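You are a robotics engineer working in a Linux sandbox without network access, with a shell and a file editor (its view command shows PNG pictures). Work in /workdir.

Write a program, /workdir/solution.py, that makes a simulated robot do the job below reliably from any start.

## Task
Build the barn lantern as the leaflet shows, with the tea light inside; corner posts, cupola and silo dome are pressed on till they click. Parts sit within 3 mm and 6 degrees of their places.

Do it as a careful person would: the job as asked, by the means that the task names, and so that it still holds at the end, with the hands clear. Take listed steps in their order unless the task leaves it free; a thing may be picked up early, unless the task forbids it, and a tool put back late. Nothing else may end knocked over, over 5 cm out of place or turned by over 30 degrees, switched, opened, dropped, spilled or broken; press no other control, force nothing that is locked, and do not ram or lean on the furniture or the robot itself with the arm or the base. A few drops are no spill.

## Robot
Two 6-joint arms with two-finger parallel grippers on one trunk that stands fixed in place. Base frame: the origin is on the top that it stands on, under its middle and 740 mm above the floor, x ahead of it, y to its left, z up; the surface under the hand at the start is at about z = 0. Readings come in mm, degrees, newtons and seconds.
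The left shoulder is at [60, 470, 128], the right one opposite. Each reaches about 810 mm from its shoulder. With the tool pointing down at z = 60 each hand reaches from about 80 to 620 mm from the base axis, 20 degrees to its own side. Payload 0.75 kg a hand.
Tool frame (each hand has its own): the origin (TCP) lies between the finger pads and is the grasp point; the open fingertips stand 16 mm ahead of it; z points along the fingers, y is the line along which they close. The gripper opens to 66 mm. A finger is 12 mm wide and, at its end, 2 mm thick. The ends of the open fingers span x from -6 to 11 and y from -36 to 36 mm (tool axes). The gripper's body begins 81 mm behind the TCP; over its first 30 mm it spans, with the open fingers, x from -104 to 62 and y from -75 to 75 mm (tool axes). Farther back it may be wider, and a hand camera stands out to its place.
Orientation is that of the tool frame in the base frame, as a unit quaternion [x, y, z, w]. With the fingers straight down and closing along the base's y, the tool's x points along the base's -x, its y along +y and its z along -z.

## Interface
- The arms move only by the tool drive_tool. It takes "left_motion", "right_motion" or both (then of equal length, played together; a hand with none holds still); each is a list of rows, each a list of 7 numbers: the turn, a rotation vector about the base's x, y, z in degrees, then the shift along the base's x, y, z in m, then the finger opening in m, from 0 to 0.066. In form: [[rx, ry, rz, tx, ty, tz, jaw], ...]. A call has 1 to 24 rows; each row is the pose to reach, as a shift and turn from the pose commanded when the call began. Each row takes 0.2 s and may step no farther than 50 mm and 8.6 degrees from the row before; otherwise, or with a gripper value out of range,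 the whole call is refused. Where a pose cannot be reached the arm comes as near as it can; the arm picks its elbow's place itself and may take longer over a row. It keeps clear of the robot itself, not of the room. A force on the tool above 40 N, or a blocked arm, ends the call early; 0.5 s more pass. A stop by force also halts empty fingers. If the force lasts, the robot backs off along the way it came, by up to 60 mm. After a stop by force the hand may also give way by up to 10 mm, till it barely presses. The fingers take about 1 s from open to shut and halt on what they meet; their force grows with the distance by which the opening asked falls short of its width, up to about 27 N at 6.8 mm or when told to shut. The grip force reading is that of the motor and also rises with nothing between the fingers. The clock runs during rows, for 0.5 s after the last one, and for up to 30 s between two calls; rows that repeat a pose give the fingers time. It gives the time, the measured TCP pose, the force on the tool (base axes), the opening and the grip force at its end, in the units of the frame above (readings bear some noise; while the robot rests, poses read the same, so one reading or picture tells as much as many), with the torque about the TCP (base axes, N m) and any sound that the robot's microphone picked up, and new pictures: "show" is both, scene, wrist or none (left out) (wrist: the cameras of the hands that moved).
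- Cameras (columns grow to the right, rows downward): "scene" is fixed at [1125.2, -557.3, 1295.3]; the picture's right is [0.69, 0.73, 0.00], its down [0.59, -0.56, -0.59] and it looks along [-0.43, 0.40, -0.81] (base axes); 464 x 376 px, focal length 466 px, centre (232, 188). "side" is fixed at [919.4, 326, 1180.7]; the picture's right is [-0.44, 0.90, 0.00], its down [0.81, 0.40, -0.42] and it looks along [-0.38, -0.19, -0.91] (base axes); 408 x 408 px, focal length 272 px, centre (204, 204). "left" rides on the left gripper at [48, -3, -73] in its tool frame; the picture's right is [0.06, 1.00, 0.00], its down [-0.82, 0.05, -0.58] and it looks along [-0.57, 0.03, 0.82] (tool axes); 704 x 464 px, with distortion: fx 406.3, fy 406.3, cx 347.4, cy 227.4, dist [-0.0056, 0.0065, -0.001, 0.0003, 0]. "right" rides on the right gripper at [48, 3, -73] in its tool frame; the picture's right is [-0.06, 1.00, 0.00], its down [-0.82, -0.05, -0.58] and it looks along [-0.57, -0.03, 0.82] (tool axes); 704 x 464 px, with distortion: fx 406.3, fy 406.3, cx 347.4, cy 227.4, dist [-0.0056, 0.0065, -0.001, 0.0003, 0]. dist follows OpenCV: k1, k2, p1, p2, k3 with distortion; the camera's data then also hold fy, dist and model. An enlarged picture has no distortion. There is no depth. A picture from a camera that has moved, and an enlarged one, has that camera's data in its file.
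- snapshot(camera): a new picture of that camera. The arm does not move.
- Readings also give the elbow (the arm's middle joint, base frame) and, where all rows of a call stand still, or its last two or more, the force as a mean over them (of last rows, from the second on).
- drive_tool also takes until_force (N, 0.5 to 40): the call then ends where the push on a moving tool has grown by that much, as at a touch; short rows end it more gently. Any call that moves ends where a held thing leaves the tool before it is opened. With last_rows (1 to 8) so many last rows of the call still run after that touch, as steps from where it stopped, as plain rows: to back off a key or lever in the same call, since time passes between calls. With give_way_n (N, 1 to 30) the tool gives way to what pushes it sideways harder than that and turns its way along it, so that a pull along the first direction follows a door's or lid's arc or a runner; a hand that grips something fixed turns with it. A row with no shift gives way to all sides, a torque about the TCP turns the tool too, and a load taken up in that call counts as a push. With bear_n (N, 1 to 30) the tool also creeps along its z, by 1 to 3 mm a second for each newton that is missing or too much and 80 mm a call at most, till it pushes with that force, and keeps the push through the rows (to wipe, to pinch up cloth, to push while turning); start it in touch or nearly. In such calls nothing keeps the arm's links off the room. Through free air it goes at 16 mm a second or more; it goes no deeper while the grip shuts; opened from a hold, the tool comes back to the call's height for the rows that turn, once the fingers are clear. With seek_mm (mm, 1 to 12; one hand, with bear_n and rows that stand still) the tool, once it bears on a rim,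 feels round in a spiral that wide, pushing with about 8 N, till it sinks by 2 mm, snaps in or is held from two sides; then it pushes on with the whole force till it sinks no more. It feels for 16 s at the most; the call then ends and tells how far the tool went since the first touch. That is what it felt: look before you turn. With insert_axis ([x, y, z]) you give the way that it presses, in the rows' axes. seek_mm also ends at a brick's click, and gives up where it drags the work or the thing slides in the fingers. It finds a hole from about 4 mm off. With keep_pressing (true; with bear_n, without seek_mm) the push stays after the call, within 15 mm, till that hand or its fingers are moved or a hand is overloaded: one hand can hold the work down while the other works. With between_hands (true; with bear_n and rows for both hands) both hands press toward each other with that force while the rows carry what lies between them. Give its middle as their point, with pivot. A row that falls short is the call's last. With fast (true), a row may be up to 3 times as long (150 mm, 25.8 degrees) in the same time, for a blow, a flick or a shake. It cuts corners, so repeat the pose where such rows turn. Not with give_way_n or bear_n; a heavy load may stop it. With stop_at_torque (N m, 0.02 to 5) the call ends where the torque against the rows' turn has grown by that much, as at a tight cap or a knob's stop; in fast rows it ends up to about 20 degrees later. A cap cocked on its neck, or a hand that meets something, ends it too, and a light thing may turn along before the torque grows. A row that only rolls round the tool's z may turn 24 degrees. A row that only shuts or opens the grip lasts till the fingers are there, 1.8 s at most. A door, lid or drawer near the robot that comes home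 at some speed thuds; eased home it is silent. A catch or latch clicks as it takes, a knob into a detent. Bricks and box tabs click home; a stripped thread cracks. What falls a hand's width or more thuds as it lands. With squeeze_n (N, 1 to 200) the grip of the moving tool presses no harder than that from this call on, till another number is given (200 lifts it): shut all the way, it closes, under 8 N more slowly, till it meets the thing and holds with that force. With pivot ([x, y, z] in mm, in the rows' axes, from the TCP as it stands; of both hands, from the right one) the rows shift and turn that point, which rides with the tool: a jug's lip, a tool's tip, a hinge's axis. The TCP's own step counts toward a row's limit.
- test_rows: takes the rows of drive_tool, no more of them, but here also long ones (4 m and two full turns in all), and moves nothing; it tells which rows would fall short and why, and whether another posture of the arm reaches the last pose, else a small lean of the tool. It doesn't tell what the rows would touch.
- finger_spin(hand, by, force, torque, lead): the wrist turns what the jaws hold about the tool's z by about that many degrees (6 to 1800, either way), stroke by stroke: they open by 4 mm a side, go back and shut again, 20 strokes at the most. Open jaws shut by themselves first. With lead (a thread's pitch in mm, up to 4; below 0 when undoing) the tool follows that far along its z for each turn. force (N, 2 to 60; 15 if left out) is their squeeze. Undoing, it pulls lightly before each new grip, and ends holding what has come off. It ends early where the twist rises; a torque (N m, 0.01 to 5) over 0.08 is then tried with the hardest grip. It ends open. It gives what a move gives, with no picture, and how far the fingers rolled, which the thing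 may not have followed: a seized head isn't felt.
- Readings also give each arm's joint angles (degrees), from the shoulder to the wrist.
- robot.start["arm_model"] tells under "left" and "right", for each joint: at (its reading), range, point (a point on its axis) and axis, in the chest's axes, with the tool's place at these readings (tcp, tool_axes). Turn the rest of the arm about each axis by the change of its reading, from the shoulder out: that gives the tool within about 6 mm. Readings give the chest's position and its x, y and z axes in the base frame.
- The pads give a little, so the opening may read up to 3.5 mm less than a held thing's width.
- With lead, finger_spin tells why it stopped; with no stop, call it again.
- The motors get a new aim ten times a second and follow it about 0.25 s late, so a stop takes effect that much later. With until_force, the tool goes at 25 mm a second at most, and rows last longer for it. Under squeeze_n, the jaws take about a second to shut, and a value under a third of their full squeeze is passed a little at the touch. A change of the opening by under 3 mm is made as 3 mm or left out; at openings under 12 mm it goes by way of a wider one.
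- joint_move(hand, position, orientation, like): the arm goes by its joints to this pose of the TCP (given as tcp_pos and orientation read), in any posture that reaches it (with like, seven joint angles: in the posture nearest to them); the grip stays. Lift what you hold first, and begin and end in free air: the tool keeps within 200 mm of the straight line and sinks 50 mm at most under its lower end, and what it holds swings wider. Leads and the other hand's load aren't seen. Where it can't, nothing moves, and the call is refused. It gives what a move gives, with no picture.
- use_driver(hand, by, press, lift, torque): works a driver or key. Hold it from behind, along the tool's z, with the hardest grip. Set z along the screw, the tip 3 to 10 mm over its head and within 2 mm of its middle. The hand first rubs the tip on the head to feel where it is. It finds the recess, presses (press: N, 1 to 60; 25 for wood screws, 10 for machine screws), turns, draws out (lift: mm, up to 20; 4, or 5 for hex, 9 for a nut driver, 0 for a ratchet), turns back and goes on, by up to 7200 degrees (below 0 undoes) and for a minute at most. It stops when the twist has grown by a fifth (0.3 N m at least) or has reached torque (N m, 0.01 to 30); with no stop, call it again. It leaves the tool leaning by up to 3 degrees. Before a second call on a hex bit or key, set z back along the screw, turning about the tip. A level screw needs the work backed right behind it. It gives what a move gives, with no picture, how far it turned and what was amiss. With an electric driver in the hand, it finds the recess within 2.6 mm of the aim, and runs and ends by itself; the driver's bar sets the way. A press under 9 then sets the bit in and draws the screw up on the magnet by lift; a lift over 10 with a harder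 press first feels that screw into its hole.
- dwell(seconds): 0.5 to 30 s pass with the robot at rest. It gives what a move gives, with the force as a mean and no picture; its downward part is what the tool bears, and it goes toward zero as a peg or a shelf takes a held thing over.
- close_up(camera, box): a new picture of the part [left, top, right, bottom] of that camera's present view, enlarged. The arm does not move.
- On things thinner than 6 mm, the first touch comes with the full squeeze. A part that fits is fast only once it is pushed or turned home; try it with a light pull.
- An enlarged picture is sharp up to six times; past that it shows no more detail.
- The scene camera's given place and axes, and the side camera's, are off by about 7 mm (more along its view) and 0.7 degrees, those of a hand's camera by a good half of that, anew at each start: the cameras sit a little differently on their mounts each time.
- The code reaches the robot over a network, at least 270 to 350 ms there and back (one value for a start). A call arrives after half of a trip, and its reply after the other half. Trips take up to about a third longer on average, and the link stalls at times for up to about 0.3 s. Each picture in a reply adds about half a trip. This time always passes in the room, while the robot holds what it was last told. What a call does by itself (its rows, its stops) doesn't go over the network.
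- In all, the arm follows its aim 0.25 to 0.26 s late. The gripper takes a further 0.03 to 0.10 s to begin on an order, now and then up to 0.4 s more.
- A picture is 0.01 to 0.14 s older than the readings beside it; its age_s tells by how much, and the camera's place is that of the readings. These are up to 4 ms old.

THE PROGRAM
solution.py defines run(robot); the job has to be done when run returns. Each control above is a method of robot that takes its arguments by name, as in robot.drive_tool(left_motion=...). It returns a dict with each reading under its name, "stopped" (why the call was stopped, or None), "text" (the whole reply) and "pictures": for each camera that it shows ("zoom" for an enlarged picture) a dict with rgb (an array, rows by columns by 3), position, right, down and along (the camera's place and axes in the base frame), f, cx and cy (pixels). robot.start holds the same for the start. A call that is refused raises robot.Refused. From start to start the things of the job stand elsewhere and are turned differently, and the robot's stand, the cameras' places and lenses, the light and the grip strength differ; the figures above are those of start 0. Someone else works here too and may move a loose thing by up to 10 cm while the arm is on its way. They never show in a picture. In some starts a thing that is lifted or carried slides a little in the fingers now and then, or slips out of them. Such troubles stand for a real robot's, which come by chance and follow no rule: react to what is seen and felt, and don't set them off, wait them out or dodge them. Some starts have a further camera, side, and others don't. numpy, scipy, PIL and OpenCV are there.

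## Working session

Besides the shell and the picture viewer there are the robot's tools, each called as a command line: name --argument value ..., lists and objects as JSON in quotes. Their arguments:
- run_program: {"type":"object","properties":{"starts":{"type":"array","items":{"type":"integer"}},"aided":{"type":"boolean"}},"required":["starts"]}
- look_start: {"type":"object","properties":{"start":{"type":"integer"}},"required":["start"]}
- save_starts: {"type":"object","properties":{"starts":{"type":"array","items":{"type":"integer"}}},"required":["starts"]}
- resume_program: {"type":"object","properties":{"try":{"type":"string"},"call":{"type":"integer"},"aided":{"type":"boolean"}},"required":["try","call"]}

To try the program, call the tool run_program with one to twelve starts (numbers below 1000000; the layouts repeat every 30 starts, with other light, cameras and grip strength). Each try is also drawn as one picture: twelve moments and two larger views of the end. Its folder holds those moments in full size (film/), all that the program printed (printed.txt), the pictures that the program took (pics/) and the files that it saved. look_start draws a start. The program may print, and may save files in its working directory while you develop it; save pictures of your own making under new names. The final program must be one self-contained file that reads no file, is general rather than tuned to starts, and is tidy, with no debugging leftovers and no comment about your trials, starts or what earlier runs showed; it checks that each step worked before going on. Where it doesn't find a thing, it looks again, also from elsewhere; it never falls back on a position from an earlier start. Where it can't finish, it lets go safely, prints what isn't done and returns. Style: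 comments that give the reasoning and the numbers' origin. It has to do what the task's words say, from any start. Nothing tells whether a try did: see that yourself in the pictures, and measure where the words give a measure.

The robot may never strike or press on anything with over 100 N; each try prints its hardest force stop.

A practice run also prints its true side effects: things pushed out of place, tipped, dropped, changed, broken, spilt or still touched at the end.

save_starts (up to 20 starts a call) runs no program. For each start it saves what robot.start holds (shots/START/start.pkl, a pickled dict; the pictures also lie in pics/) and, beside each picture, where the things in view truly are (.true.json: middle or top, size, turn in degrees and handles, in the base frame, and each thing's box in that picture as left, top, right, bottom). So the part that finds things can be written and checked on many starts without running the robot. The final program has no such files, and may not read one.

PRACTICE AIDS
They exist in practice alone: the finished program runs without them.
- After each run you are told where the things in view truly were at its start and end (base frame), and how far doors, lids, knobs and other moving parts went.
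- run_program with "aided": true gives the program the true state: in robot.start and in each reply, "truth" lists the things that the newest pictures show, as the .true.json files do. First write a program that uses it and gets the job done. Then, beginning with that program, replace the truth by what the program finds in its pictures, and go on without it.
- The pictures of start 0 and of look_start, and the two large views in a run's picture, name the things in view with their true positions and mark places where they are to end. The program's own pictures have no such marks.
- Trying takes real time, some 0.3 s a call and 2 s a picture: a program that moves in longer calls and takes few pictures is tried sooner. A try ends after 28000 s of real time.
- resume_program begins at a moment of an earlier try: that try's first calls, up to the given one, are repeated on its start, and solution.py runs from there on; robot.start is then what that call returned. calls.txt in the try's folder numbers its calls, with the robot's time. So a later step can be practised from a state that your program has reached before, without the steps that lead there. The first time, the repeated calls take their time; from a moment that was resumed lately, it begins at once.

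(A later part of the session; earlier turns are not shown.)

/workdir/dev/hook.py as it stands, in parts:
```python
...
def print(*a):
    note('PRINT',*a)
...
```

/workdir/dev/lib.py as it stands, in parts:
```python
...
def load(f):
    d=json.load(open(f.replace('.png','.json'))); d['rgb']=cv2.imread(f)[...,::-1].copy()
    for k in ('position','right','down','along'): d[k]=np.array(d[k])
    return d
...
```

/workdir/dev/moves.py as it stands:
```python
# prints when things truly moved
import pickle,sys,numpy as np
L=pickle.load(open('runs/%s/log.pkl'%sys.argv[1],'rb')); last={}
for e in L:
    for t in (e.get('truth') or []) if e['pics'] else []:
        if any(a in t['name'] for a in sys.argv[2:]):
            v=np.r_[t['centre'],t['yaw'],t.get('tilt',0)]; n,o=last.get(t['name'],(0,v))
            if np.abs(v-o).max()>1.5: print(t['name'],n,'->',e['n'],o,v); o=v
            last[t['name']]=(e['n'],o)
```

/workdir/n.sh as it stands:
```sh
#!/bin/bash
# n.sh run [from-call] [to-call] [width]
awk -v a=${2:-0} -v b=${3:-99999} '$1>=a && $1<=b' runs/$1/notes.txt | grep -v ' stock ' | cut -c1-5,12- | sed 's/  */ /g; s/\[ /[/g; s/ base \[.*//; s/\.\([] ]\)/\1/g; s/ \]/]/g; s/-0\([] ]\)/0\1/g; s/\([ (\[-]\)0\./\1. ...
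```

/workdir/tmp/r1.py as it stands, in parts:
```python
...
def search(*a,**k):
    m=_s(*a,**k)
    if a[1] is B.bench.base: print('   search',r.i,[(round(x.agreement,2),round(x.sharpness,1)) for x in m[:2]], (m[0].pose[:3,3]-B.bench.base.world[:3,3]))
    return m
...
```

View /workdir/tmp/a.png

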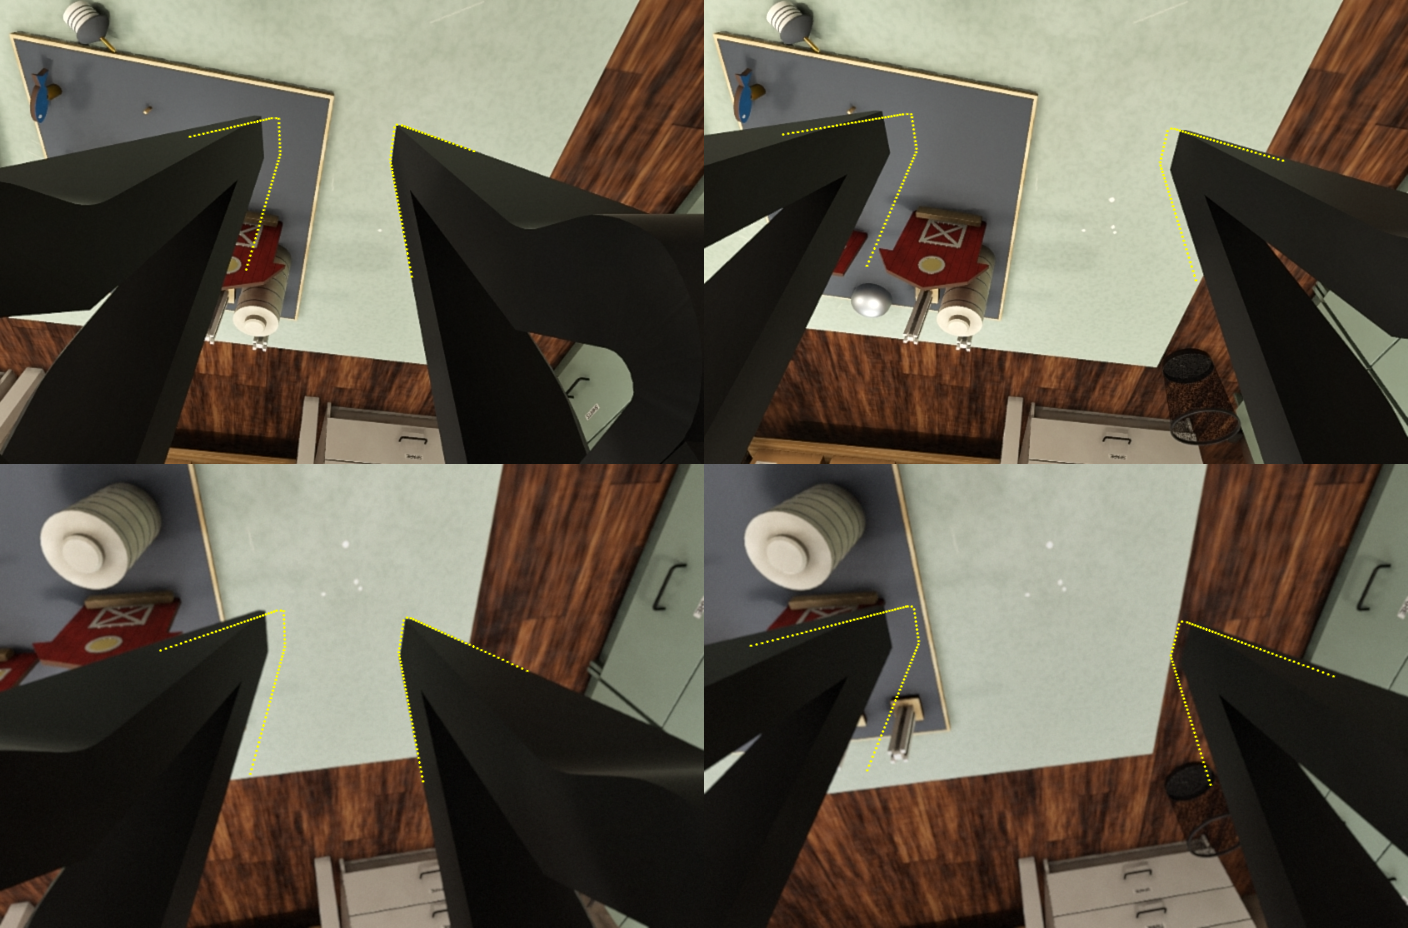

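```bash
cd /workdir; ls runs/018_start2/pics | wc -l; python3 dev/moves.py 018_start1 dome | cut -c1-200; ./n.sh 018_start1 | tail -22; grep -n "FINGERS" -B14 -A10 src/03_parts.py | sed -n 1,60p
```

```text
184
silo dome 102 -> 106 [ 667.  149.   18. -118.   19.] [ 705.  120.   12. -137.    0.]
 628 gauge door wall ag .96 v2 t1 chg [.8 0 5.8 -.8 1.2 -.3] err [9.7 -1.4 -.6] tilt 1/1 seat [-1.9 .1 .2 .4 1.3 .3]
 635 gauge door wall ag .90 v4 t1 chg [-.5 -.2 .1 .9 -.2 -.4] err [10.5 -.5 -.7] tilt 1/0 seat [-1 0 0 -.1 .5 0]
 635 DONE door wall [-1 0 0 -.1 .5 0]
 635 STEP rear wall 1
 643 gauge rear wall ag .93 v4 t1 chg [-1.3 .7 -1 -.2 .2 .1] err [9.2 .9 -1.1] tilt 0/0
 643 CARRY rear wall left cost .95 slant 20 from [509 320 59] to [389 -59 66] 
 651 picked rear wall gap 2.90 off [-.6 .3 -.4]
 665 gauge rear wall ag .94 v6 t1 chg [-.1 0 1.6 0 -2.9 -.1] err [9.7 .5 .3] tilt 3/3 seat [2.3 .3 75.1 -.1 -2.9 -.1]
 668 gauge rear wall ag .93 v2 t1 chg [-.7 -.2 .1 -.4 0 -.1] err [10.5 .4 0] tilt 0/0 seat [-.3 .9 66.7 .3 -.2 0]
 673 sink (.6 .5 66.0) (.6 -.6 63.4) (.2 -.6 61.4) (-.0 -.3 59.8) f4
 688 sink (-.0 -.3 59.8) (.1 .3 56.0 p1) ..10. (.9 -.4 .0 p1) (.9 -.6 -.0 p3) (.8 -.7 .0 p5) (-.1 -.5 .3 p7) f6
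 690 gauge rear wall ag .92 v2 t1 chg [.4 0 .3 .1 -.6 .3] err [9.9 .4 -.8] tilt 0/1 seat [.1 0 -.1 -.2 -.3 -.3]
 697 gauge rear wall ag .92 v4 t1 chg [-.3 -.3 0 0 .6 .2] err [9.2 0 -.9] tilt 0/0 seat [.1 .1 -.2 .3 -.3 -.2]
 697 DONE rear wall [.1 .1 -.2 .3 -.3 -.2]
 697 STEP roof 1
 704 gauge roof ag .90 v4 t1 chg [.2 .4 0 .1 0 0] err [9.4 .9 -.8] tilt 0/0
 704 CARRY roof right cost .36 slant 15 from [457 -240 42] to [435 -54 107] 
 714 picked roof gap 22.90 off [.4 -.1 -.3]
 715 STOP stopped in row 6 (right hand): the held thing left the tool; the commanded pose is now the measured one
 716 PRINT Setback: the roof has slipped out of the right hand.
 718 STEP roof 1
 718 EXC build:self.fill_one(seats) fill_one:self.eyes.seek(part) seek:stretches = [(part.middle, (130, 130))] * (part.mi TypeError("can't multiply sequence by non-int of type 'numpy.bool'")
153-        ((-24, 31, 5, 26), -46), ((-18, 24, 6, 27), -72))]
154-    s.loft(tip, neck, crease=False)
155-    s.lines = s.lines[s.lines[:, [2, 5]].max(1) > 0]
156-    s.loft(neck, bulge, root, drawn=False)
157-    return s.finish(6)
158-
159-
160-def blocks(*boxes, spacing=16):
161-    s = Shape()
162-    for *outline, low, high in boxes:
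163-        s.prism(span(*outline), low, high, drawn=False)
164-    return s.finish(spacing)
165-
166-
167:FINGERS = {side: finger_shape(side) for side in (-1, 1)}
168-# The rail in two steps, the motor, the wrist, the camera, and a bracket opposite.
169-PALM = blocks((-20, 23, -77, 77, -90, -68), (-34, 32, -77, 77, -101, -87), (-41, 16, -32, 32, -135, -100),
170-              (-38, 38, -38, 38, -225, -135), (30, 63, -24, 24, -93, -70), (-111, -40, -26, 26, -140, -95))
171-FOREARM = blocks((-25, 75, -45, 45, -45, 45), (75, 160, -22, 22, -22, 22), (160, 316, -30, 30, -28, 28))
172-UPPER_ARM = blocks((60, 306, -25, 25, -5, 72))
173-PAD = np.array([3.7, 0.0, 13.0])  # the fingers flare, so they pinch here, just behind their ends
174-
175-
176-Grasp = collections.namedtuple("Grasp", "tool width opening")  # the tool's pose in the part's frame
177-
```

```bash
cd /workdir && cat src/10_plan.py
```

```text
# ----------------------------------------------------------------------------
# Planning. Pointing straight down, a hand barely reaches the middle of the table, so it pinches
# a part at a slant that suits both the place where it lies and its seat.
# ----------------------------------------------------------------------------

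APPROACH = 45.0   # the fingers come from so far back along their own line
HOVER = 14.0      # a part arrives so far above the mouth of its seat
LIFT = 22.0       # enough to draw a part out of its holder, or to swing the base over a tray's edge
AWKWARD = 3.0     # the cost of a slant of 43 degrees at both ends; worth looking for another way
HOPELESS = 9.0

# The part goes to seat.world @ spin, which for the finished lantern is the same as seat.world.
Plan = collections.namedtuple("Plan", "cost hand part seat grasp spin")


def effort(hand, T, lift):
    """The cost of working at these tool poses, drawing back from them and lifting from them."""
    tilt = np.degrees(np.arccos(np.clip(-T[..., 2, 2], -1, 1)))
    lean = np.degrees(np.arcsin(np.clip(T[..., 2, 1], -1, 1)))
    strain = hand.strain(np.array([T, shift(0, 0, lift) @ T, T @ shift(0, 0, -APPROACH)])).max(0)
    return (tilt / 35) ** 2 + (lean / 20) ** 2 + strain


def crowding(gap):
    """The cost of passing things so closely. Poses are good to about 2 mm, and the shapes have 1 to spare."""
    return np.inf if gap < -1 else (max(12 - gap, 0) / 8) ** 2 + max(2 - gap, 0)


def crowding_at(hand, part, at, grasp, lift):
    """The cost of how closely the open hand comes to things at a part with pose at, behind and above it."""
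    T, flats = at @ grasp.tool, [body for body in hand.bench.flats() if body is not part]
    # The fingertips have to come close to the part and to what it stands on, whose height is known well.
    least = 2 + 4 * separation(gripper(Frame(T), grasp.opening), [Frame(at, None, part.shape), *flats], 3)
    for P in T, T @ shift(0, 0, -APPROACH), T @ shift(0, 0, -APPROACH / 2), shift(0, 0, lift) @ T:
        if crowding(least) < HOPELESS:
            least = min(least, hand.clearance(hand.solve(P)[0], grasp.opening, [part, hand.other, *flats], 12))
    return crowding(least)


def best_grasp(hand, part, start, seat):
    """The cheapest way for this hand to take the part at pose start and to put it into the seat."""
    kind = part.kind
    ends = (start, LIFT), (seat.world, seat.entry + HOVER)
    costs = np.array([effort(hand, at @ kind.tools, lift) for at, lift in ends])
    checked = set()
    while True:  # clearances take long to work out, so only the favourites are checked
        sums = costs.min(2).sum(0) + kind.costs
        row = sums.argmin()
        take, put = costs[:, row].argmin(1)
        doubts = {(0, row, take), (1, row, put)} - checked
        if not doubts or sums[row] >= HOPELESS:
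            return Plan(min(sums[row], HOPELESS), hand, part, seat, kind.grasp(row, take), kind.spins[put - take])
        for end, _, way in doubts:
            costs[end, row, way] += crowding_at(hand, part, ends[end][0], kind.grasp(row, way), ends[end][1])
        checked |= doubts


def cheapest(plans):
    return min(plans, key=lambda plan: plan.cost)


def best_plan(bench, part, start, seat):
    return cheapest(best_grasp(hand, part, start, seat) for hand in bench.hands)


def next_plan(bench, seats):
    """Shares out the parts among one step's empty seats, and returns the plan to do first."""
    parts = [part for part in bench.loose() if part.known and part.name in [seat.name for seat in seats]]
    plans = [[part.name == seat.name and best_plan(bench, part, part.world, seat) for seat in seats] for part in parts]
    pairs = linear_sum_assignment([[plan.cost ** 2 if plan else 1e4 for plan in row] for row in plans])
    chosen = [plans[i][j] for i, j in zip(*pairs)]
    chosen = [plan for plan in chosen if plan.cost < AWKWARD] or [cheapest(chosen)]

    def hindered(plan):
        bench.expected = [seat for seat in seats if seat is not plan.seat]
        cost, bench.expected = best_grasp(plan.hand, plan.part, plan.part.world, plan.seat).cost, []
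        return cost

    return max(chosen, key=hindered)  # first the one that the others would be most in the way of


def best_press(bench, part):
    """The hand and its pose on the part that suit best to press it home with the fingertips."""
    height, gap = part.kind.clicks
    # Slanted fingertips, 10 mm wide, touch with their lower corner.
    tools = np.array([spin @ flat(0, 0, height, 45) @ turn("y", 180 - slant) @ shift(-PAD[0] - 4 * np.sign(slant), 0, -16)
                      for spin in part.kind.spins for slant in steps(40, 5)])
    ways = []
    for hand in bench.hands:
        costs = effort(hand, part.world @ tools, LIFT)
        ways += [(costs[i] + crowding(hand.clearance(hand.solve(part.world @ tools[i])[0], gap, [part, hand.other])),
                  hand, Grasp(tools[i], 0, gap)) for i in np.argsort(costs)[:40] if costs[i] < HOPELESS]
    cost, *best = min(ways, key=lambda way: way[0], default=[HOPELESS])
    if cost >= HOPELESS:
        raise Setback(f"no hand can press the {part.name} on")
    return best


def sweep(points, poses, things):
    """For each pose, how near the points of a body in that pose come to the things."""
    least, middle = np.full(len(poses), 30.0), points.mean(0)
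    radius = np.linalg.norm(points - middle, axis=1).max()
    for thing in things:
        T = inv(thing.world) @ poses
        near = thing.shape.distance(T[:, :3, :3] @ middle + T[:, :3, 3]) < radius + least
        P = points @ np.swapaxes(T[near, :3, :3], 1, 2) + T[near, None, :3, 3]
        gaps = thing.shape.distance(P.reshape(-1, 3)).reshape(P.shape[:2]).min(1) - thing.grow
        least[near] = np.minimum(least[near], gaps)
    return least


def passes_leaflet(hand, T):
    """For many tool poses at once, whether the forearm and the hand keep clear of the leaflet."""
    leaflet, link = hand.bench.leaflet, hand.link
    azimuth, lean = np.radians(hand.solve(T)[0] + hand.offsets + (0, link.crook, 0, 0, 0, 0)).T[:2]
    elbow = link.shoulder + link.upper * np.c_[np.cos(azimuth) * np.sin(lean), np.sin(azimuth) * np.sin(lean), np.cos(lean)]
    forearm = np.linspace(elbow, T[:, :3, 3] - link.hand * T[:, :3, 2], 12).reshape(-1, 3)
    gaps = leaflet.shape.distance(apply(inv(leaflet.world), forearm)).reshape(12, -1).T - np.repeat([52, 36, 36, 38], 3)
    return (gaps.min(1) > 15) & (sweep(PALM.corners, T, [leaflet, hand.bench.table]) > 6)


def one_end(hand, part, at, lift):
    """For every other way of holding the part, what it costs with the part at this pose."""
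    kind = part.kind
    costs, best = effort(hand, at @ kind.tools, lift), np.full(len(kind.tools), HOPELESS)
    for row in np.flatnonzero(kind.slants % 10 == 0):
        for way in np.argsort(costs[row]):
            if costs[row, way] < min(best[row] - 0.3, 5):
                best[row] = min(best[row], costs[row, way] + crowding_at(hand, part, at, kind.grasp(row, way), lift))
    return np.tile((best + kind.costs)[:, None], kind.ways)


def other_end(hand, kind, known, poses, lift):
    """Roughly the cost of a whole move whose other end is at each of many poses."""
    best = np.full(len(poses), HOPELESS)
    for row, way in sorted(zip(*np.nonzero(known < HOPELESS)), key=known.__getitem__):
        if way % (kind.ways // 12 + 1) == 0:
            worth = np.flatnonzero(known[row, way] < best - 0.2)
            T = poses[worth] @ kind.tools[row, way]
            cost = known[row, way] + effort(hand, T, lift)
            good = cost < best[worth]
            good[good] = passes_leaflet(hand, T[good])
            best[worth[good]] = cost[good]
    return best


def detour(bench, part, seat):
    """A plan to set the part down on a free spot, from where a better grip takes it to its seat."""
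    kind, others = part.kind, [thing for thing in bench.things() if thing is not part]
    # What lies between the trays, the leaflet and the arms' feet is surely table.
    table = np.vstack([apply(t.world, t.shape.corners) for t in (bench.leaflet, *bench.trays.values())]
                      + [hand.link.shoulder for hand in bench.hands])
    rim = ConvexHull(table[:, :2]).equations
    spots = lattice(np.arange(180, 720, 25), steps(550, 25), [0])
    spots = spots[(spots[:, :2] @ rim[:, :2].T + rim[:, 2]).max(1) < -kind.shape.radius]
    spots[:, 2] = bench.ground(spots)
    disc = np.vstack([np.c_[circle(r), np.full(40, 7)] for r in np.arange(kind.shape.radius + 15, 0, -8)])
    spots = np.array([pose(spot) for spot in spots])
    spots = spots[sweep(disc, spots, others) > 5]
    spots = [S for S in spots if np.ptp(bench.ground(apply(S, 0.8 * disc))) == 0]
    turns = [resting(kind.shape, turn("z", yaw) @ R) for R in kind.rests[1 - kind.stands:3] for yaw in range(0, 360, 30)]
    poses = np.array([S @ R for S in spots for R in turns]).reshape(-1, 4, 4)
    legs = [np.minimum(*[other_end(hand, kind, one_end(hand, part, at, lift), poses, LIFT) for hand in bench.hands])
            for at, lift in ((part.world, LIFT), (seat.world, seat.entry + HOVER))]
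    plans, rough = [], np.hypot(*legs)
    while len(plans) < 12 and rough.min(initial=HOPELESS) < min([HOPELESS] + [plan.cost - 0.5 for plan in plans]):
        spot = Seat(part.name, None, poses[rough.argmin()], entry=LIFT - HOVER)
        there, on = best_plan(bench, part, part.world, spot), best_plan(bench, part, spot.world, seat)
        plans.append(there._replace(cost=np.hypot(there.cost, on.cost)))
        rough[np.linalg.norm((poses - spot.world)[:, :2, 3], axis=1) < 45] = np.inf
    return plans


# ----------------------------------------------------------------------------
# Where the base should stand: both arms have to reach it, and a wall or the fence
# can only be pinched at a slant within its own plane, so its turn matters too.
# ----------------------------------------------------------------------------

GRID = (np.arange(300, 700, 20), np.arange(-300, 301, 10), np.arange(0, 360, 15))  # x, y, yaw


def outlook(bench, stances):
    """The squared cost of each step that is left, with the base at each stance."""
    def cost(part, seat):
        kind, best = part.kind, []
        for hand in bench.hands:
            # What can stand on the table can make a detour, and is then taken at any moderate slant.
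            known = np.minimum(taking[part, hand], 2 + (kind.slants[:, None] / 30) ** 2 if kind.stands else HOPELESS)
            for row, way in zip(*np.nonzero(known < AWKWARD + 2)) if kind.ways < Kind.ROUND else ():
                grasp = kind.grasp(row, way)
                known[row, way] += crowding(separation(gripper(Frame(seat.world @ grasp.tool), grasp.opening), built, 12))
            best.append(other_end(hand, kind, known, stances @ inv(bench.base.world) @ seat.world, seat.entry + HOVER))
        return np.minimum(*best) ** 2

    costs, taking = [], {}
    for k, step in enumerate(bench.steps):
        built, shares = sum(bench.steps[:k], []), []
        for name in sorted({seat.name for seat in step if not seat.part}):
            seats = [seat for seat in step if seat.name == name and not seat.part]
            parts = [part for part in bench.loose(name) if part.known]
            taking.update({(p, hand): one_end(hand, p, p.world, LIFT) for p in parts for hand in bench.hands})
            table = [[cost(part, seat) for seat in seats] for part in parts]
            shares += [np.min([sum(row[j] for row, j in zip(table, order))
                               for order in itertools.permutations(range(len(seats)))], axis=0)] if parts else []
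        costs += [sum(shares)] if shares else []
        for part, _ in taking:  # by the next step these have left their places
            part.known = False
    for part, _ in taking:
        part.known = True
    return np.array(costs)


def base_moves(bench):
    """The moves that bring the base to its best stance: for each the hand, the grasp and the base's path."""
    base, cells = bench.base, lattice(*GRID)
    here = np.r_[base.world[:2, 3], yaw_of(base.world) % 360]
    start = np.abs(cells - here).sum(1).argmin()
    stances = np.array([flat(x, y, 0, yaw) for x, y, yaw in cells + here - cells[start]])
    others = [thing for thing in bench.things() if thing not in bench.lantern()]
    sole = np.vstack([lattice(steps(98, 7), [-68, 68], [4]), lattice([-98, 98], steps(68, 6.8), [4]),
                      lattice(steps(75, 25), steps(50, 25), [4])])
    clear = lambda height, things, margin: sweep(sole + height * UP, stances, things) > margin
    parts = [thing for thing in others if thing in bench.parts]
    lies = (clear(0, others, 4) & clear(0, parts, 16) & clear(12, parts, 16)) | (np.arange(len(cells)) == start)
    # While it is empty it may be lifted over the trays' edges; later it is only slid.
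    swings = clear(LIFT - 4, others, 8) & clear(LIFT, parts, 16) if len(bench.lantern()) == 1 else lies
    free = np.flatnonzero(lies | swings)
    stances, lies, start, n = stances[free], lies[free], np.searchsorted(free, start), len(free)
    spots = np.c_[cells[free, :2] / (20, 10), 3.83 * np.cos(np.radians(cells[free, 2:] - (0, 90)))]
    a, b = cKDTree(spots).query_pairs(1.8, output_type="ndarray").T  # on this scale each step of the grid is 1

    # A graph with one layer for the base lying free, and one for each way of holding it.
    holds, edges = [None], []
    for hand, row in itertools.product(bench.hands, np.flatnonzero(np.isin(base.kind.slants, steps(45, 15)))):
        grasp = base.kind.grasp(row, 0)
        if separation(gripper(Frame(base.world @ grasp.tool), grasp.opening), bench.lantern()[1:]) > 8:
            T = stances @ grasp.tool
            cost, q = effort(hand, T, LIFT), hand.solve(T)[0]
            good = cost < AWKWARD
            good[good] = passes_leaflet(hand, T[good]) & (sweep(PALM.cloud[::6], T[good], others) > 15)
            joined = good[a] & good[b] & (np.abs(q[a] - q[b]).max(1) < 40)
            layer, at = n * len(holds), np.flatnonzero(good & lies)
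            edges += [(at, layer + at, 0.4 + 0.15 * cost[at]),
                      (layer + a[joined], layer + b[joined], 0.01 * np.linalg.norm(spots[a] - spots[b], axis=1)[joined])]
            holds.append((hand, grasp))
    if not edges:
        return []
    i, j, weights = map(np.concatenate, zip(*edges))
    bother, before = dijkstra(csr_matrix((weights, (i, j)), (n * len(holds),) * 2), False, start, True)
    near = np.flatnonzero(np.isfinite(bother[:n]))
    costs = outlook(bench, stances[near])
    # A stance serves for all steps, or up to some step; from there on the best one that it can be slid to.
    slides = lies[a] & lies[b]
    island = connected_components(csr_matrix((slides[slides], (a[slides], b[slides])), (n, n)), False)[1][near]
    rest = np.cumsum(costs[::-1], axis=0)[::-1]
    best = np.array([rest[:, island == k].min(1, initial=np.inf) for k in range(island.max() + 1)])[island].T
    saved = (rest - best - AWKWARD ** 2)[1:].max(0, initial=0)
    nodes = [near[(bother[near] + rest[0] - saved).argmin()]]
    while nodes[0] != start:
        nodes.insert(0, before[nodes[0]])
    runs = [(holds[layer], np.array(list(run)) % n) for layer, run in itertools.groupby(nodes, lambda node: node // n)]
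    return [(*hold, shift(0, 0, 0 if lies[run].all() else LIFT) @ stances[run]) for hold, run in runs if hold]
```

```bash
cd /workdir && ./n.sh 018_start1 90 150 200; python3 - <<'E'
import pickle
L=pickle.load(open('/workdir/runs/018_start1/log.pkl','rb'))
for e in L[98:112]: print(e['n'],e['what'],e.get('clock'),e.get('left_tcp_pos'),e.get('right_tcp_pos'),list(e['args'])[:1])
E
python3 dev/moves.py 018_start1 vane roof | cut -c1-200; sed -n 140,158p src/03_parts.py;  sed -n 176,241p src/03_parts.py
```

```text
 95 locate roof .84 [458 -241 43] err [9.9 .4 -.4] tilt 0/0
 95 locate silo .89 [456 293 58] err [10.1 .3 -.2] tilt 0/0
 95 locate vane .86 [378 97 15] err [9.8 0 .2] tilt 1/0
 95 locate tea light .96 [695 -313 24] err [9.6 .4 1.1] tilt 18/19
 95 locate dome .81 [677 149 18] err [9.8 -.2 0] tilt 17/19
 95 locate cupola .91 [354 288 15] err [9.8 -.5 .8] tilt 76/78
 102 gauge roof ag .89 v4 t1 chg [-.7 .1 -.4 .3 0 -.2] err [9.2 .5 -.8] tilt 0/0
 110 gauge dome FAILED ag .29 v4 t1 chg [0 0 0 0 0 0] err [-28.2 28.8 6] tilt 17/0
 111 locate dome .81 [714 121 10] err [9.1 .9 -1.7] tilt 1/0
 111 STEP tea light 1
 118 base at [543 -11 7] 94 chg [.2 .2 0 0 0 0] err [9.7 0 .1] tilt 0/0
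 125 picked base gap 14.20 off [.6 -.8 1.4]
 139 base at [431 -27 7] 96 chg [.9 -2.8 -1.2 .2 -.1 1.5] err [9.4 -.2 .1] tilt 0/0
 147 gauge tea light ag .93 v4 t1 chg [-.1 -1.7 -2.1 -.4 .9 -1.3] err [9.5 -1.3 -1] tilt 19/19
 147 CARRY tea light right cost 5.31 slant 40 from [695 -314 22] to [434 -55 25] 
98 snapshot None None None ['camera']
99 drive_tool 236.8 [330.3, 516.8, 280.9] [493.8, -251.1, 138.1] ['right_motion']
100 drive_tool 238.7 [330.3, 516.8, 280.9] [496.8, -254.0, 123.8] ['right_motion']
101 snapshot None None None ['camera']
102 snapshot None None None ['camera']
103 drive_tool 245.6 [330.3, 516.8, 280.9] [439.0, -428.5, 250.3] ['right_motion']
104 drive_tool 249.9 [330.3, 516.8, 280.9] [330.1, -517.0, 281.2] ['right_motion']
105 drive_tool 255.1 [589.8, 146.3, 71.3] [329.9, -517.3, 281.2] ['left_motion']
106 snapshot None None None ['camera']
107 close_up None None None ['camera']
108 drive_tool 262.0 [631.5, 272.5, 113.0] [329.9, -517.3, 281.2] ['left_motion']
109 snapshot None None None ['camera']
110 close_up None None None ['camera']
111 close_up None None None ['camera']
fish weather vane 122 -> 134 [368.  97.  15. 151.   0.] [367.  98.  15. 153.   0.]
    """An A3 sheet that leans back from the origin; a row of steps and the dark plan view are drawn."""
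    s = Shape()
    s.loft((span(-190, 2, -210, 210), 0), (span(-160, -150, -210, 210), 265), drawn=False)
    for figure in span(-210, 210, 0, 299), span(-200, 200, 93, 180), span(70, 168, 10, 78):
        s.paint(figure, shift(0, 0, 4) @ turn("y", 60) @ turn("z", 90))
    return s.finish(20)


def finger_shape(side):
    """A finger whose tip lies against the plane y = 0. Only the wedge at its end is drawn."""
    s = Shape()
    tip, neck, bulge, root = [(span(*box) * (1, side), z) for box, z in (
        ((-1.3, 8.7, -0.1, 1.45), 16), ((-13.6, 15.3, 3.3, 16.7), -18),
        ((-24, 31, 5, 26), -46), ((-18, 24, 6, 27), -72))]
    s.loft(tip, neck, crease=False)
    s.lines = s.lines[s.lines[:, [2, 5]].max(1) > 0]
    s.loft(neck, bulge, root, drawn=False)
    return s.finish(6)

Grasp = collections.namedtuple("Grasp", "tool width opening")  # the tool's pose in the part's frame


class Kind:
    """One sort of part: its shape, how it is pinched, how it may lie and how it goes into its seat.

    ways: in so many turns about its upright it fits alike. entry: how deep it goes in.
    pinches: (x, y, z, turn of the closing line from y, width, cost).
    falls: the turns from upright in which it can come to rest. hue: a strong colour at its middle.
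    clicks: for a part that is pressed on, the height at which the fingertips press it and their gap.
    """
    ROUND = 24

    def __init__(self, shape, ways, entry, pinches, falls, stands=True, clicks=None, hue=None):
        self.shape, self.ways, self.entry = shape, ways, entry
        self.stands, self.clicks, self.hue = stands, clicks, hue
        self.rests = [np.eye(4)] + [turn(axis, degrees) for axis, degrees in falls]
        self.spins = np.array([turn("z", 360 * i / ways) for i in range(ways)])
        # One row for each way of holding it; the poses in a row differ by turns that leave the part alike.
        rows = [(flat(x, y, z, yaw + flip) @ turn("y", 180 - slant) @ pose(-PAD), width, cost, slant)
                for x, y, z, yaw, width, cost in pinches for flip in (0, 180)[:1 + ways % 2] for slant in steps(115, 5)]
        tools, self.widths, self.costs, self.slants = map(np.array, zip(*rows))
        self.tools = self.spins @ tools[:, None]

    def grasp(self, row, way):
        return Grasp(self.tools[row, way], self.widths[row], min(1.1 * self.widths[row] + 14, 66))


BOARD = dict(falls=[("x", 90)], stands=False)
GABLE = [(0, 0, 95, 0, 4, 0), (-20, 0, 82, 0, 4, 0.3), (20, 0, 82, 0, 4, 0.3)]
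KIT = {
    # The base is pinched by the rims between its recesses and its edge.
    "base": Kind(base_shape(), 1, 0, [(62, 55.9, 12.5, 0, 24.3, 0), (90.9, 22, 12.5, 90, 14.3, 0),
                                      (BARN, 43.9, 12.5, 0, 48.3, 0), (BARN, -43.9, 12.5, 0, 48.3, 0)], []),
    "tea light": Kind(tea_light_shape(), Kind.ROUND, 8,
                      [(0, 0, 13.5, 0, 38, 0), (0, 0, 15.5, 0, 38, 0.4), (0, 0, 24.5, 0, 8.8, 1.5)],
                      [("y", 90), ("y", 133)], hue=38),
    "post": Kind(post_shape(), 4, 8.5, [(0, 0, 62, 0, 14, 0)], [("y", 89)], stands=False, clicks=(72.5, 0)),
    "side wall": Kind(side_wall_shape(), 2, 64, [(x, 0, 57, 0, 4, abs(x) / 30) for x in (0, -15, 15)], **BOARD),
    "rear wall": Kind(gable_shape(span(-19, 19, 10, 48)), 2, 64, GABLE, **BOARD),
    "door wall": Kind(gable_shape(span(-19.5, 19.5, 0, 45.5)), 2, 64, GABLE, **BOARD),
    "roof": Kind(roof_shape(), 2, 12, [(0, 0, 55, yaw, 24, 0) for yaw in (0, 90)],
                 [("x", 90), ("y", 123), ("y", 135)]),
    "cupola": Kind(cupola_shape(), Kind.ROUND, 8.5, [(0, 0, 13.5, 0, 28, 0)], [("y", 78), ("y", 124)],
                   clicks=(21.5, 14)),
    "vane": Kind(vane_shape(), 1, 12.5, [(0, 0, 23, 0, 4, 0), (0, 0, 21.5, 90, 44.5, 1.5)], [("x", 98), ("x", -98)],
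                 hue=207),
    "silo": Kind(silo_shape(), Kind.ROUND, 8, [(0, 0, 78, 0, 42, 0), (0, 0, 62, 0, 42, 0.3)], [("y", 90)]),
    "dome": Kind(dome_shape(), Kind.ROUND, 7, [(0, 0, 7, 0, 44.4, 0), (0, 0, 8.5, 0, 44.4, 0.3)], [("y", 180)],
                 clicks=(22.3, 14)),
    "fence": Kind(fence_shape(), 2, 8, [(x, 0, 31, 0, 4, abs(x) / 30) for x in (0, -12, 12)], **BOARD),
}

# The leaflet's steps in their order: for each part, what it sits on and where in that thing's frame.
LEAFLET = [
    [("tea light", "base", shift(BARN, 0, YARD - 8))],
    [("post", "base", shift(*hole, YARD - 8.5)) for hole in HOLES],
    [("side wall", "base", flat(BARN + x, 0, YARD, 90)) for x in (-42, 42)],
    [("rear wall", "base", shift(BARN, 46, YARD)), ("door wall", "base", shift(BARN, -46, YARD))],
    [("roof", "base", shift(BARN, 0, 73))],
    [("cupola", "roof", shift(0, 0, 60.5))],
    [("vane", "cupola", flat(0, 0, 24.8, 180))],
    [("silo", "base", shift(*SILO_AT, YARD - 8))],
    [("dome", "silo", shift(0, 0, 92.2))],
    [("fence", "base", shift(*FENCE_AT, YARD - 8))],
]
```

```bash
cd /workdir && ./n.sh 018_start0 700 2000 215 | cut -c1-215
```

```text
 701 picked rear wall gap 3.00 off [-.5 .5 -.2]
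 716 gauge rear wall ag .93 v6 t1 chg [.3 0 .3 0 .3 0] err [-1.5 -2.8 -.7] tilt 0/0 seat [.6 -.8 79 -.1 -.1 .1]
 719 gauge rear wall ag .97 v2 t1 chg [.3 .2 .5 0 0 -.1] err [-1.2 -1.8 -1] tilt 0/0 seat [.2 -.2 66.7 -.1 .2 0]
 722 sink (.2 .2 66.7) (1.3 -1.9 65.7) (.1 1.0 63.2) (-.3 .7 58.8) f2
 740 sink (-.3 .7 58.8) (-.1 -.0 54.4 p1) ..13. (.1 1.0 -.4 p3) (.7 .6 -.8 p3) (1.3 .5 -.8 p5) (.8 .5 -.8 p7) f10
 742 gauge rear wall ag .93 v2 t1 chg [1.3 .4 .5 .4 .5 -.4] err [-.5 -1.1 -2.2] tilt 1/0 seat [2.6 -.4 -1.5 .4 -.5 .3]
 749 gauge rear wall ag .95 v4 t1 chg [-1 -1.7 1.7 -.3 -.2 -.5] err [-1.4 -3 -.6] tilt 0/0 seat [.3 .3 .2 .1 -.2 -.2]
 749 DONE rear wall [.3 .3 .2 .1 -.2 -.2]
 749 STEP roof 1
 756 gauge roof ag .97 v4 t1 chg [-1.1 -.5 -.8 .2 .6 .1] err [.1 -2.2 -1.2] tilt 0/0
 756 CARRY roof right cost .16 slant 10 from [407 -309 42] to [381 -5 107] 
 764 picked roof gap 23.10 off [0 .3 -.5]
 777 gauge roof ag .95 v6 t2 chg [.6 0 5.6 -.1 -.3 0] err [-1.3 -2.3 .5] tilt 0/1 seat [1 -1.4 19 -.1 -.5 .2]
 780 gauge roof ag .97 v2 t1 chg [-.3 .3 .4 -.1 .2 .2] err [-1.1 -2.4 1.1] tilt 1/0 seat [-2 .5 13.6 .4 .6 .1]
 787 sink (-.3 .4 14.4) (.6 -.7 10.8) (.1 -.5 8.2) (.4 -.1 5.3) f2
 793 sink (.4 -.1 5.3) (-.3 .3 .4 p1) (-.4 .6 -.3 p1) (.8 1.0 -.4 p1) (.5 -.1 -.5 p3) (.8 .5 -.6 p5) (.7 .3 -.7 p7) f3
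 795 gauge roof ag .95 v2 t1 chg [.1 .3 -1.3 -.3 .4 0] err [-1.6 -2 1] tilt 0/0 seat [-.2 .3 .5 .1 .1 .1]
 802 gauge roof ag .93 v4 t1 chg [.3 -.4 -.5 .1 -.1 .1] err [-1.4 -2.2 .7] tilt 0/0 seat [-.4 0 .2 .1 -.1 .1]
 802 DONE roof [-.4 0 .2 .1 -.1 .1]
 802 STEP cupola 1
 810 gauge cupola ag .95 v4 t1 chg [.1 .4 -.7 2.3 -1.5 -1.5] err [-1.3 -1.8 .7] tilt 78/78
 810 CARRY cupola left cost 2.58 slant 80 from [362 319 15] to [330 400 15] DETOUR
 820 picked cupola gap 26.70 off [-.8 -1.3 -.9]
 835 gauge cupola ag .92 v6 t1 chg [-.4 0 .8 -.6 .2 .1] err [-1.5 -1.5 -.1] tilt 78/78 seat [-21.1 .5 2.9 0 0 0]
 838 gauge cupola ag .83 v2 t20 chg [-.8 .6 -1 .6 .2 0] err [-2.8 -2.1 .8] tilt 78/78 seat [-13.7 -.1 3.1 0 -.4 0]
 845 sink (.9 -.2 11.6) (1.3 -.4 9.6) (.6 -.1 7.9) (1.0 -.3 6.3) (1.4 -.2 4.1) (.8 -.2 2.0) f3
 848 sink (.8 -.2 2.0) (1.8 -.3 1.2) (1.8 -.9 .6) (1.8 -.9 .6 p1) f10
 850 gauge cupola ag .88 v2 t7 chg [.1 .5 -.5 .1 .1 -.1] err [-2.1 -3.5 1.9] tilt 78/78 seat [-.7 -1.5 2.1 .1 -.4 0]
 862 gauge cupola ag .94 v4 t1 chg [.5 2.6 -1 3 -.7 1.8] err [-1.5 -1.9 .7] tilt 77/77
 862 CARRY cupola left cost 2.50 slant 40 from [333 401 15] to [382 -5 152] 
 870 picked cupola gap 26.70 off [-.4 -.2 .1]
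 882 gauge cupola ag .96 v6 t1 chg [.8 .3 .8 1.5 .3 1.7] err [-1.5 -2 0] tilt 1/0 seat [1.4 -.8 21.3 .3 -.1 0]
 885 gauge cupola ag .96 v2 t1 chg [-.5 -.2 -.1 -.7 -.2 -.4] err [-.8 -2.3 .3] tilt 0/0 seat [-.4 -1.6 11.6 -.3 .4 0]
 892 sink (-.3 -.4 11.4) (-.1 -.1 9.8) (-.3 -.4 7.8) (-.2 -.6 7.4) (-.8 -.5 6.3) (-.4 .6 2.6) f2
 897 sink (-.4 .6 2.6) (-1.3 -.4 1.7 p1) (-.2 -.2 1.1 p1) (.1 -.3 1.1 p3) (-.7 -.2 .9 p5) (-.7 -.1 .8 p7) f6
 899 gauge cupola ag .96 v2 t9 chg [-.2 -.2 -.1 .9 -.1 1] err [-1.3 -2.9 -.2] tilt 0/0 seat [0 .4 .7 .2 .1 0]
 901 TEXT heard: snap
 901 sink CLICK (-.4 .0 .7) (.8 .1 .6 p9) (.4 .0 .1 p12) f14
 908 gauge cupola ag .96 v4 t1 chg [0 0 0 .5 .1 -.8] err [-1.5 -2.1 .3] tilt 0/0 seat [.3 -.1 -.2 -.2 1.6 0]
 908 DONE cupola [0 0 0 0 0 0]
 908 STEP vane 1
 918 gauge vane ag .84 v4 t1 chg [0 .1 -.1 .1 -.1 -.1] err [-1 -2.1 .7] tilt 0/0
 918 CARRY vane left cost .79 slant 20 from [266 268 16] to [380 -7 174] 
 926 picked vane gap 3.00 off [-.6 .4 1]
 940 gauge vane ag .89 v6 t1 chg [.8 0 .1 .4 .8 0] err [-1.5 -2 .2] tilt 1/2 seat [1 .2 27.1 .3 .8 .5]
 943 gauge vane ag .82 v2 t20 chg [-.1 -.1 -.2 -1.1 -1.5 -.3] err [-1.3 -2.1 .4] tilt 2/1 seat [-1.4 -1.2 16.4 -1.2 1.8 .1]
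 948 sink (.7 .4 15.8) (.0 .2 13.0) (.0 .6 10.1) (-.1 -.7 8.8) (.7 1.3 6.4) f3
 954 sink (.7 1.3 6.4) (-.4 1.2 1.8 p1) (-.5 .9 -.4 p1) (.3 -.2 -.4 p1) (.5 -.1 -.5 p3) (.3 .2 -.7 p5) (-.4 .2 -.7 p7) f4
 956 gauge vane ag .83 v2 t20 chg [.5 .5 0 -.2 .2 0] err [-1.5 -2.2 -.5] tilt 0/1 seat [-2.1 -2.1 -1 1.4 -3 -.4]
 963 gauge vane ag .90 v4 t1 chg [1.3 .1 .1 .3 .3 .5] err [-1.2 -2.5 -.2] tilt 0/0 seat [-.3 -.7 .4 1.5 -3.4 -.1]
 963 DONE vane [-.3 -.7 .4 1.5 -3.4 -.1]
 963 STEP silo 1
 972 gauge silo ag .98 v4 t1 chg [-.3 .2 -.2 -.2 .4 1.2] err [-1.7 -2 -.2] tilt 0/0
 972 CARRY silo left cost .00 slant 0 from [480 317 58] to [370 87 56] 
 983 picked silo gap 40.90 off [.3 -.1 -.4]
 996 gauge silo ag .93 v6 t1 chg [-.1 -.1 .6 -1 .1 .3] err [-1.3 -1.5 -.8] tilt 1/1 seat [.7 .8 21.3 .9 -.5 0]
 999 gauge silo ag .94 v2 t1 chg [.3 -.5 0 -.2 0 -.2] err [-1.2 -2.1 0] tilt 0/0 seat [1.3 -1.1 11.1 0 -.1 0]
1004 sink (.7 -.6 11.0) (.6 .3 8.4) (-.2 -.2 6.2) (-.1 .2 3.4) f3
1010 sink (-.1 .2 3.4) (-.2 .5 .2 p1) (-.1 .1 -1.2 p1) (-.1 -.0 -1.2 p1) (-.1 -.0 -1.2 p3) (-.1 -.1 -1.1 p5) (-.1 -.1 -1.1 p7) f6
1012 gauge silo ag .97 v2 t1 chg [.1 0 0 -.1 -.1 .2] err [-.8 -3.1 -.2] tilt 0/0 seat [.1 .2 -1.1 -.2 0 0]
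1019 gauge silo ag .92 v4 t1 chg [.4 .6 -.5 .4 .3 .2] err [-1.3 -1.4 -.7] tilt 0/0 seat [.7 .2 -1.6 -.1 -.4 0]
1019 DONE silo [.7 .2 -1.6 -.1 -.4 0]
1019 STEP dome 1
1028 gauge dome ag .90 v4 t1 chg [-.3 .1 .4 .3 -.1 -1.2] err [-1.7 -1.6 .5] tilt 0/0
1028 CARRY dome left cost .69 slant 20 from [650 206 20] to [370 87 108] 
1038 picked dome gap 41.90 off [-.6 .3 -2]
1051 gauge dome ag .96 v6 t1 chg [1.1 -.1 3.1 -1 -.1 -1.7] err [-1.4 -2.7 -.2] tilt 1/1 seat [.7 -1.4 18.3 -.5 0 0]
1054 gauge dome ag .96 v2 t1 chg [-1.7 -.4 -1.6 -.5 .2 -.9] err [-1.4 -3.3 1.1] tilt 0/0 seat [-1.9 .6 11.2 .2 .3 0]
1062 sink (.2 -.1 10.6) (-.2 -.5 9.7) (.4 .1 7.5) (-.8 -.2 3.3) (-.2 -.6 1.9) f3
1064 TEXT heard: snap
1064 sink CLICK (-.2 -.6 1.9) (.4 -1.1 1.3 p1) (-.2 -1.0 .7 p3) f7
1066 gauge dome ag .94 v2 t1 chg [-.3 -.6 -.1 -.2 0 -1.1] err [-2.4 -3.6 1.8] tilt 0/0 seat [-1.6 .6 .8 .2 .5 0]
1066 sink CLICK (-.8 -1.5 .8) f7
1073 gauge dome ag .97 v4 t1 chg [1 1.1 -2.4 -.4 .2 -.2] err [-1.6 -2.4 -.5] tilt 0/0 seat [.1 0 .3 .2 .2 0]
1073 DONE dome [0 0 0 0 0 0]
1073 STEP fence 1
1081 gauge fence ag .90 v4 t1 chg [-.2 0 .4 .4 .2 -.1] err [-1.2 -2.3 -.4] tilt 0/0
1081 CARRY fence left cost 1.88 slant 25 from [480 209 28] to [439 80 26] 
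1092 picked fence gap 3.00 off [-.7 -.1 .1]
1105 gauge fence ag .95 v6 t1 chg [.7 .2 -.1 0 .1 -.1] err [-1.3 -1.8 -.1] tilt 0/0 seat [.4 .5 22.1 0 .1 .1]
1108 gauge fence ag .95 v2 t1 chg [-.3 .6 -.1 .3 -.1 .1] err [-1.7 -1.5 1] tilt 0/0 seat [1.2 1.9 10.2 0 -.4 -.1]
1114 sink (-.3 .0 9.7) (.1 -.1 8.6) (-.2 .7 6.9) (-.4 -.2 5.9) (.3 -.1 4.3) (-.6 .0 2.3) f1
1120 sink (-.6 .0 2.3) (.2 .2 .2 p1) (-.2 -.0 -.7 p1) (-.1 -.0 -.8 p1) (.1 -.2 -.8 p3) (.2 -.2 -.9 p5) (.1 -.4 -.9 p7) f10
1122 gauge fence ag .93 v2 t1 chg [.3 -.1 -1 -.1 -.1 .1] err [-1.7 -2 .8] tilt 0/0 seat [-.2 -.2 0 0 0 -.1]
1129 gauge fence ag .85 v4 t2 chg [1.1 .7 -1.8 1.1 -1 .8] err [-.4 -.5 -.8] tilt 1/0 seat [1.1 -1.6 -1.6 -.9 -1.1 .8]
1129 DONE fence [1.1 -1.6 -1.6 -.9 -1.1 .8]
```

```bash
cd /workdir && cat > dev/slides.py <<'E'
import sys,re,glob
for f in sorted(sum([glob.glob('runs/%s*/notes.txt'%a) for a in sys.argv[1:]],[])):
    held=False; out=[]
    for l in open(f):
        if 'picked' in l and 'base' not in l: held=True; k=0
        if 'DONE' in l or 'STEP' in l or 'CARRY' in l: held=False
        if 'STOP' in l: out.append('%s STOP%s'%(l.split()[0],'-left' if 'left the tool' in l else ''))
        m=re.search(r'gauge (.*?) +(FAILED )?ag.*chg \[(.*?)\]',l)
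        if m and held:
            v=[float(x) for x in m.group(3).split()]; k+=1
            if (max(map(abs,v[:3]))>2.4 or abs(v[4])>5) and ' v4 ' not in l: out.append('%s %s#%d[%.0f %.1f r%.0f]'%(l.split()[0],m.group(1),k,v[0],v[2],v[4]))
    print(f.split('/')[1],'; '.join(out))
E
python3 dev/slides.py 016 018; python3 - <<'E'
import pickle
L=pickle.load(open('/workdir/runs/018_start1/log.pkl','rb'))
for e in L[712:717]: print(e['n'],e['what'],e.get('clock'),e.get('right_tcp_pos'),e.get('right_finger_gap'),e.get('right_grasp_force'),e.get('right_contact_force'),e.get('heard'))
E
sed -n 1,138p src/03_parts.py
```

```text
016_start0 329 post#3[0 2.6 r-0]; 1040 vane#1[-1 3.8 r3]; 1066 vane#3[2 -6.4 r2]; 1085 vane#5[-0 -0.2 r6]; 1128 STOP
016_start1 429 post#9[-0 2.6 r0]; 624 side wall#1[-3 -1.0 r1]; 681 side wall#1[-2 -0.7 r3]
016_start2 331 post#3[1 0.6 r-0]; 401 post#3[0 -4.2 r-2]; 489 side wall#1[-3 -0.1 r-2]; 552 side wall#5[0 -3.2 r0]; 629 side wall#3[0 5.2 r-0]; 858 roof#3[-0 -2.9 r0]; 962 cupola#5[0 -1.0 r11]
018_start0 777 roof#1[1 5.6 r-0]; 1051 dome#1[1 3.1 r-0]
018_start1 452 side wall#1[2 2.5 r-0]; 587 door wall#1[3 4.5 r4]; 628 door wall#4[1 5.8 r1]; 715 STOP-left
018_start2 
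018_start3 
018_start5 
018_start7 
712 drive_tool 1345.9 [448.1, -246.6, 78.6] 40.0 0.0 [-5.3, -5.2, 0.3] None
713 drive_tool 1346.9 [448.9, -245.2, 77.9] 40.0 0.1 [-2.5, -1.6, 1.4] None
714 drive_tool 1348.4 [448.7, -244.9, 77.8] 22.9 30.6 [-3.0, -2.8, 0.2] None
715 drive_tool 1350.9 [448.6, -244.7, 100.0] 0.0 24.7 [1.6, 1.8, 1.5] None
716 drive_tool 1353.0 [448.6, -244.7, 100.0] 0.0 24.1 [3.7, 1.3, 0.5] None


# ----------------------------------------------------------------------------
# The kit and the robot as shapes. All sizes were measured in enlarged pictures.
# A part's origin is the middle of its foot.
# ----------------------------------------------------------------------------

YARD = 14.3                # height of the base's top
FELT = 8.0                 # height of a tray's top
BARN = -28.0               # the barn's middle on the base, along x
HOLES = oblong(84, 92, BARN)
SILO_AT, FENCE_AT = (62, 22), (62, -48)


def base_shape():
    s = Shape()
    corners = np.roll(oblong(184, 124), 2, 0)
    outline = np.vstack([circle(6, x, y, 12)[np.arange(3 * i, 3 * i + 4) % 12] for i, (x, y) in enumerate(corners)])
    s.prism(outline, 0, YARD, drawn=False)
    for figure in [outline, circle(19.7, BARN), circle(21.7, *SILO_AT), oblong(57, 4.8, *FENCE_AT),
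                   *[oblong(10.6, 10.6, *hole) for hole in HOLES]]:
        s.paint(figure, shift(0, 0, YARD))
    return s.finish(10)


def tea_light_shape():
    s = Shape()
    s.lathe((18, 0), (19, 1.4), (19, 16.3), (17.8, 17.5), crease=False)
    s.lathe((2.2, 17.5), (4.4, 23), (3, 30), (0.4, 37), crease=False)
    s.ring(18.7, 16.7)
    return s.finish()


def post_shape():
    s = Shape()
    s.loft((oblong(7.6, 7.6), 0), (oblong(10, 10), 2), (oblong(10, 10), 8.5))
    s.loft((oblong(8.6, 8.6), 8.5), (oblong(8.6, 8.6), 69.5), (oblong(5.6, 5.6), 72.5))
    rib, tip = span(2.4, 7, 2.4, 7), span(3.9, 7, 3.9, 7)
    for yaw in (0, 90, 180, 270):
        s.loft((rib, 8.5), (rib, 69.5), (tip, 72.5), T=turn("z", yaw))
    return s.finish()


def side_wall_shape():
    s = Shape()
    s.board(mirrored([(39.8, 0), (41.3, 3), (41.3, 64)]), figures=[oblong(22, 24, x, 38) for x in (-18, 18)])
    return s.finish()


def gable_shape(door):
    s = Shape()
    wall, gable = [(35.8, 0), (37.3, 3), (37.3, 64.5)], [(48.8, 64.5), (48.8, 66.3), (34, 90), (0, 104)]
    s.board(mirrored(wall + gable), [mirrored(wall), mirrored(gable)], [circle(11, 0, 76), door])
    return s.finish()


def roof_shape():
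    s = Shape()
    edge = np.array([(0, 45.3), (34, 31.3), (54.3, 0), (56.7, 1.6), (36, 33.7), (0, 48.5)])
    slabs = [edge[i] * (side, 1) for i in ([0, 1, 4, 5], [1, 2, 3, 4]) for side in (-1, 1)]
    s.board(mirrored(edge), slabs, half=59)
    for side, y, i in itertools.product((-1, 1), (-56, 56), (3, 4)):  # where the white trim ends
        (x0, z0), (x1, z1) = edge[i], edge[i + 1]
        normal = unit((side * (z1 - z0), 0, x0 - x1))
        s.draw((side * x0, y, z0), (side * x1, y, z1), normal, normal, True)
    s.prism(oblong(24, 24), 43.6, 60.5)
    s.lathe((4, 60.5), (4, 67.5), (3, 69))
    return s.finish(7)


def cupola_shape():
    s = Shape()
    s.lathe((11, 0), (11, 15))
    s.lathe((14, 15), (14, 16.5), (2, 25))
    s.lathe((1.5, 25), (1.5, 35.2), (0.3, 37.2), crease=False)
    for z in (4, 5, 7, 8, 10, 11):
        s.ring(11.15, z)
    return s.finish(4)


def vane_shape():
    s = Shape()
    a = np.radians(np.linspace(-166, 166, 25))
    body = np.c_[5.4 + 17 * np.cos(a), 21.5 + 8.5 * np.sin(a)]
    tail = np.array([body[-1], (-22.3, 29.3), (-19.6, 21.5), (-22.3, 13.7), body[0]])
    s.board(np.vstack([body, tail[1:4]]), [body, tail], [circle(1.6, 15.6, 23.5, 12)])
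    s.lathe((5, 0), (5, 14))
    return s.finish(4)


def silo_shape():
    s = Shape()
    s.lathe((20, 0), (21, 1.5), (21, 92.2))
    s.lathe((10, 92.2), (10, 97.7), (8.5, 99.2))
    for z, edge in itertools.product((21, 37, 53, 69, 85), (-0.7, 0.7)):
        s.ring(21.2, z + edge)
    return s.finish(6)


def dome_shape():
    s = Shape()
    s.lathe((22.2, 0), *[(22.2 * np.cos(a), 9 + 14 * np.sin(a)) for a in np.radians(np.arange(0, 89, 11))],
            crease=False)
    return s.finish()


def fence_shape():
    s = Shape()
    pickets = [(x + dx, z) for x in (24.5, 14.7, 4.9)
               for dx, z in ((3.5, 31), (3.5, 35), (0, 39), (-3.5, 35), (-3.5, 31))]
    foot = [(26.8, 0), (28, 2)]
    s.board(mirrored(foot + pickets[1:]), [mirrored(foot + [(28, 35), (24.5, 39)])],
            [oblong(2.8, 7.3, x, 23.5) for x in steps(19.6, 9.8)])
    return s.finish()


def tray_layout(side):
    """What stands in the holders of the left (1) or the right (-1) tray, and where."""
    things = [("side wall", 35, -67), ("rear wall" if side > 0 else "door wall", -5, 60),
              ("post", 105, 38), ("post", 105, 93)] + [("fence", -40, -72)] * (side > 0)
    return [(name, flat(x, side * y, FELT, 90)) for name, x, y in things]


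def tray_shape(side):
    s = Shape()
    s.prism(oblong(290, 260), 0, FELT, drawn=False)
    s.paint(oblong(284, 254), shift(0, 0, FELT))
    for name, T in tray_layout(side):
        if name == "post":
            s.prism(oblong(26, 26), 0, 9, T=T)
        else:
            for y in (-6, 6):
                s.prism(oblong(42 if name in ("side wall", "fence") else 64, 7, 0, y), 0, 11.5, T=T)
    if side > 0:
        s.prism(oblong(3, 3, -105, -25), FELT, FELT + 12, drawn=False)  # a pin meant for the vane
    return s.finish(20)
```

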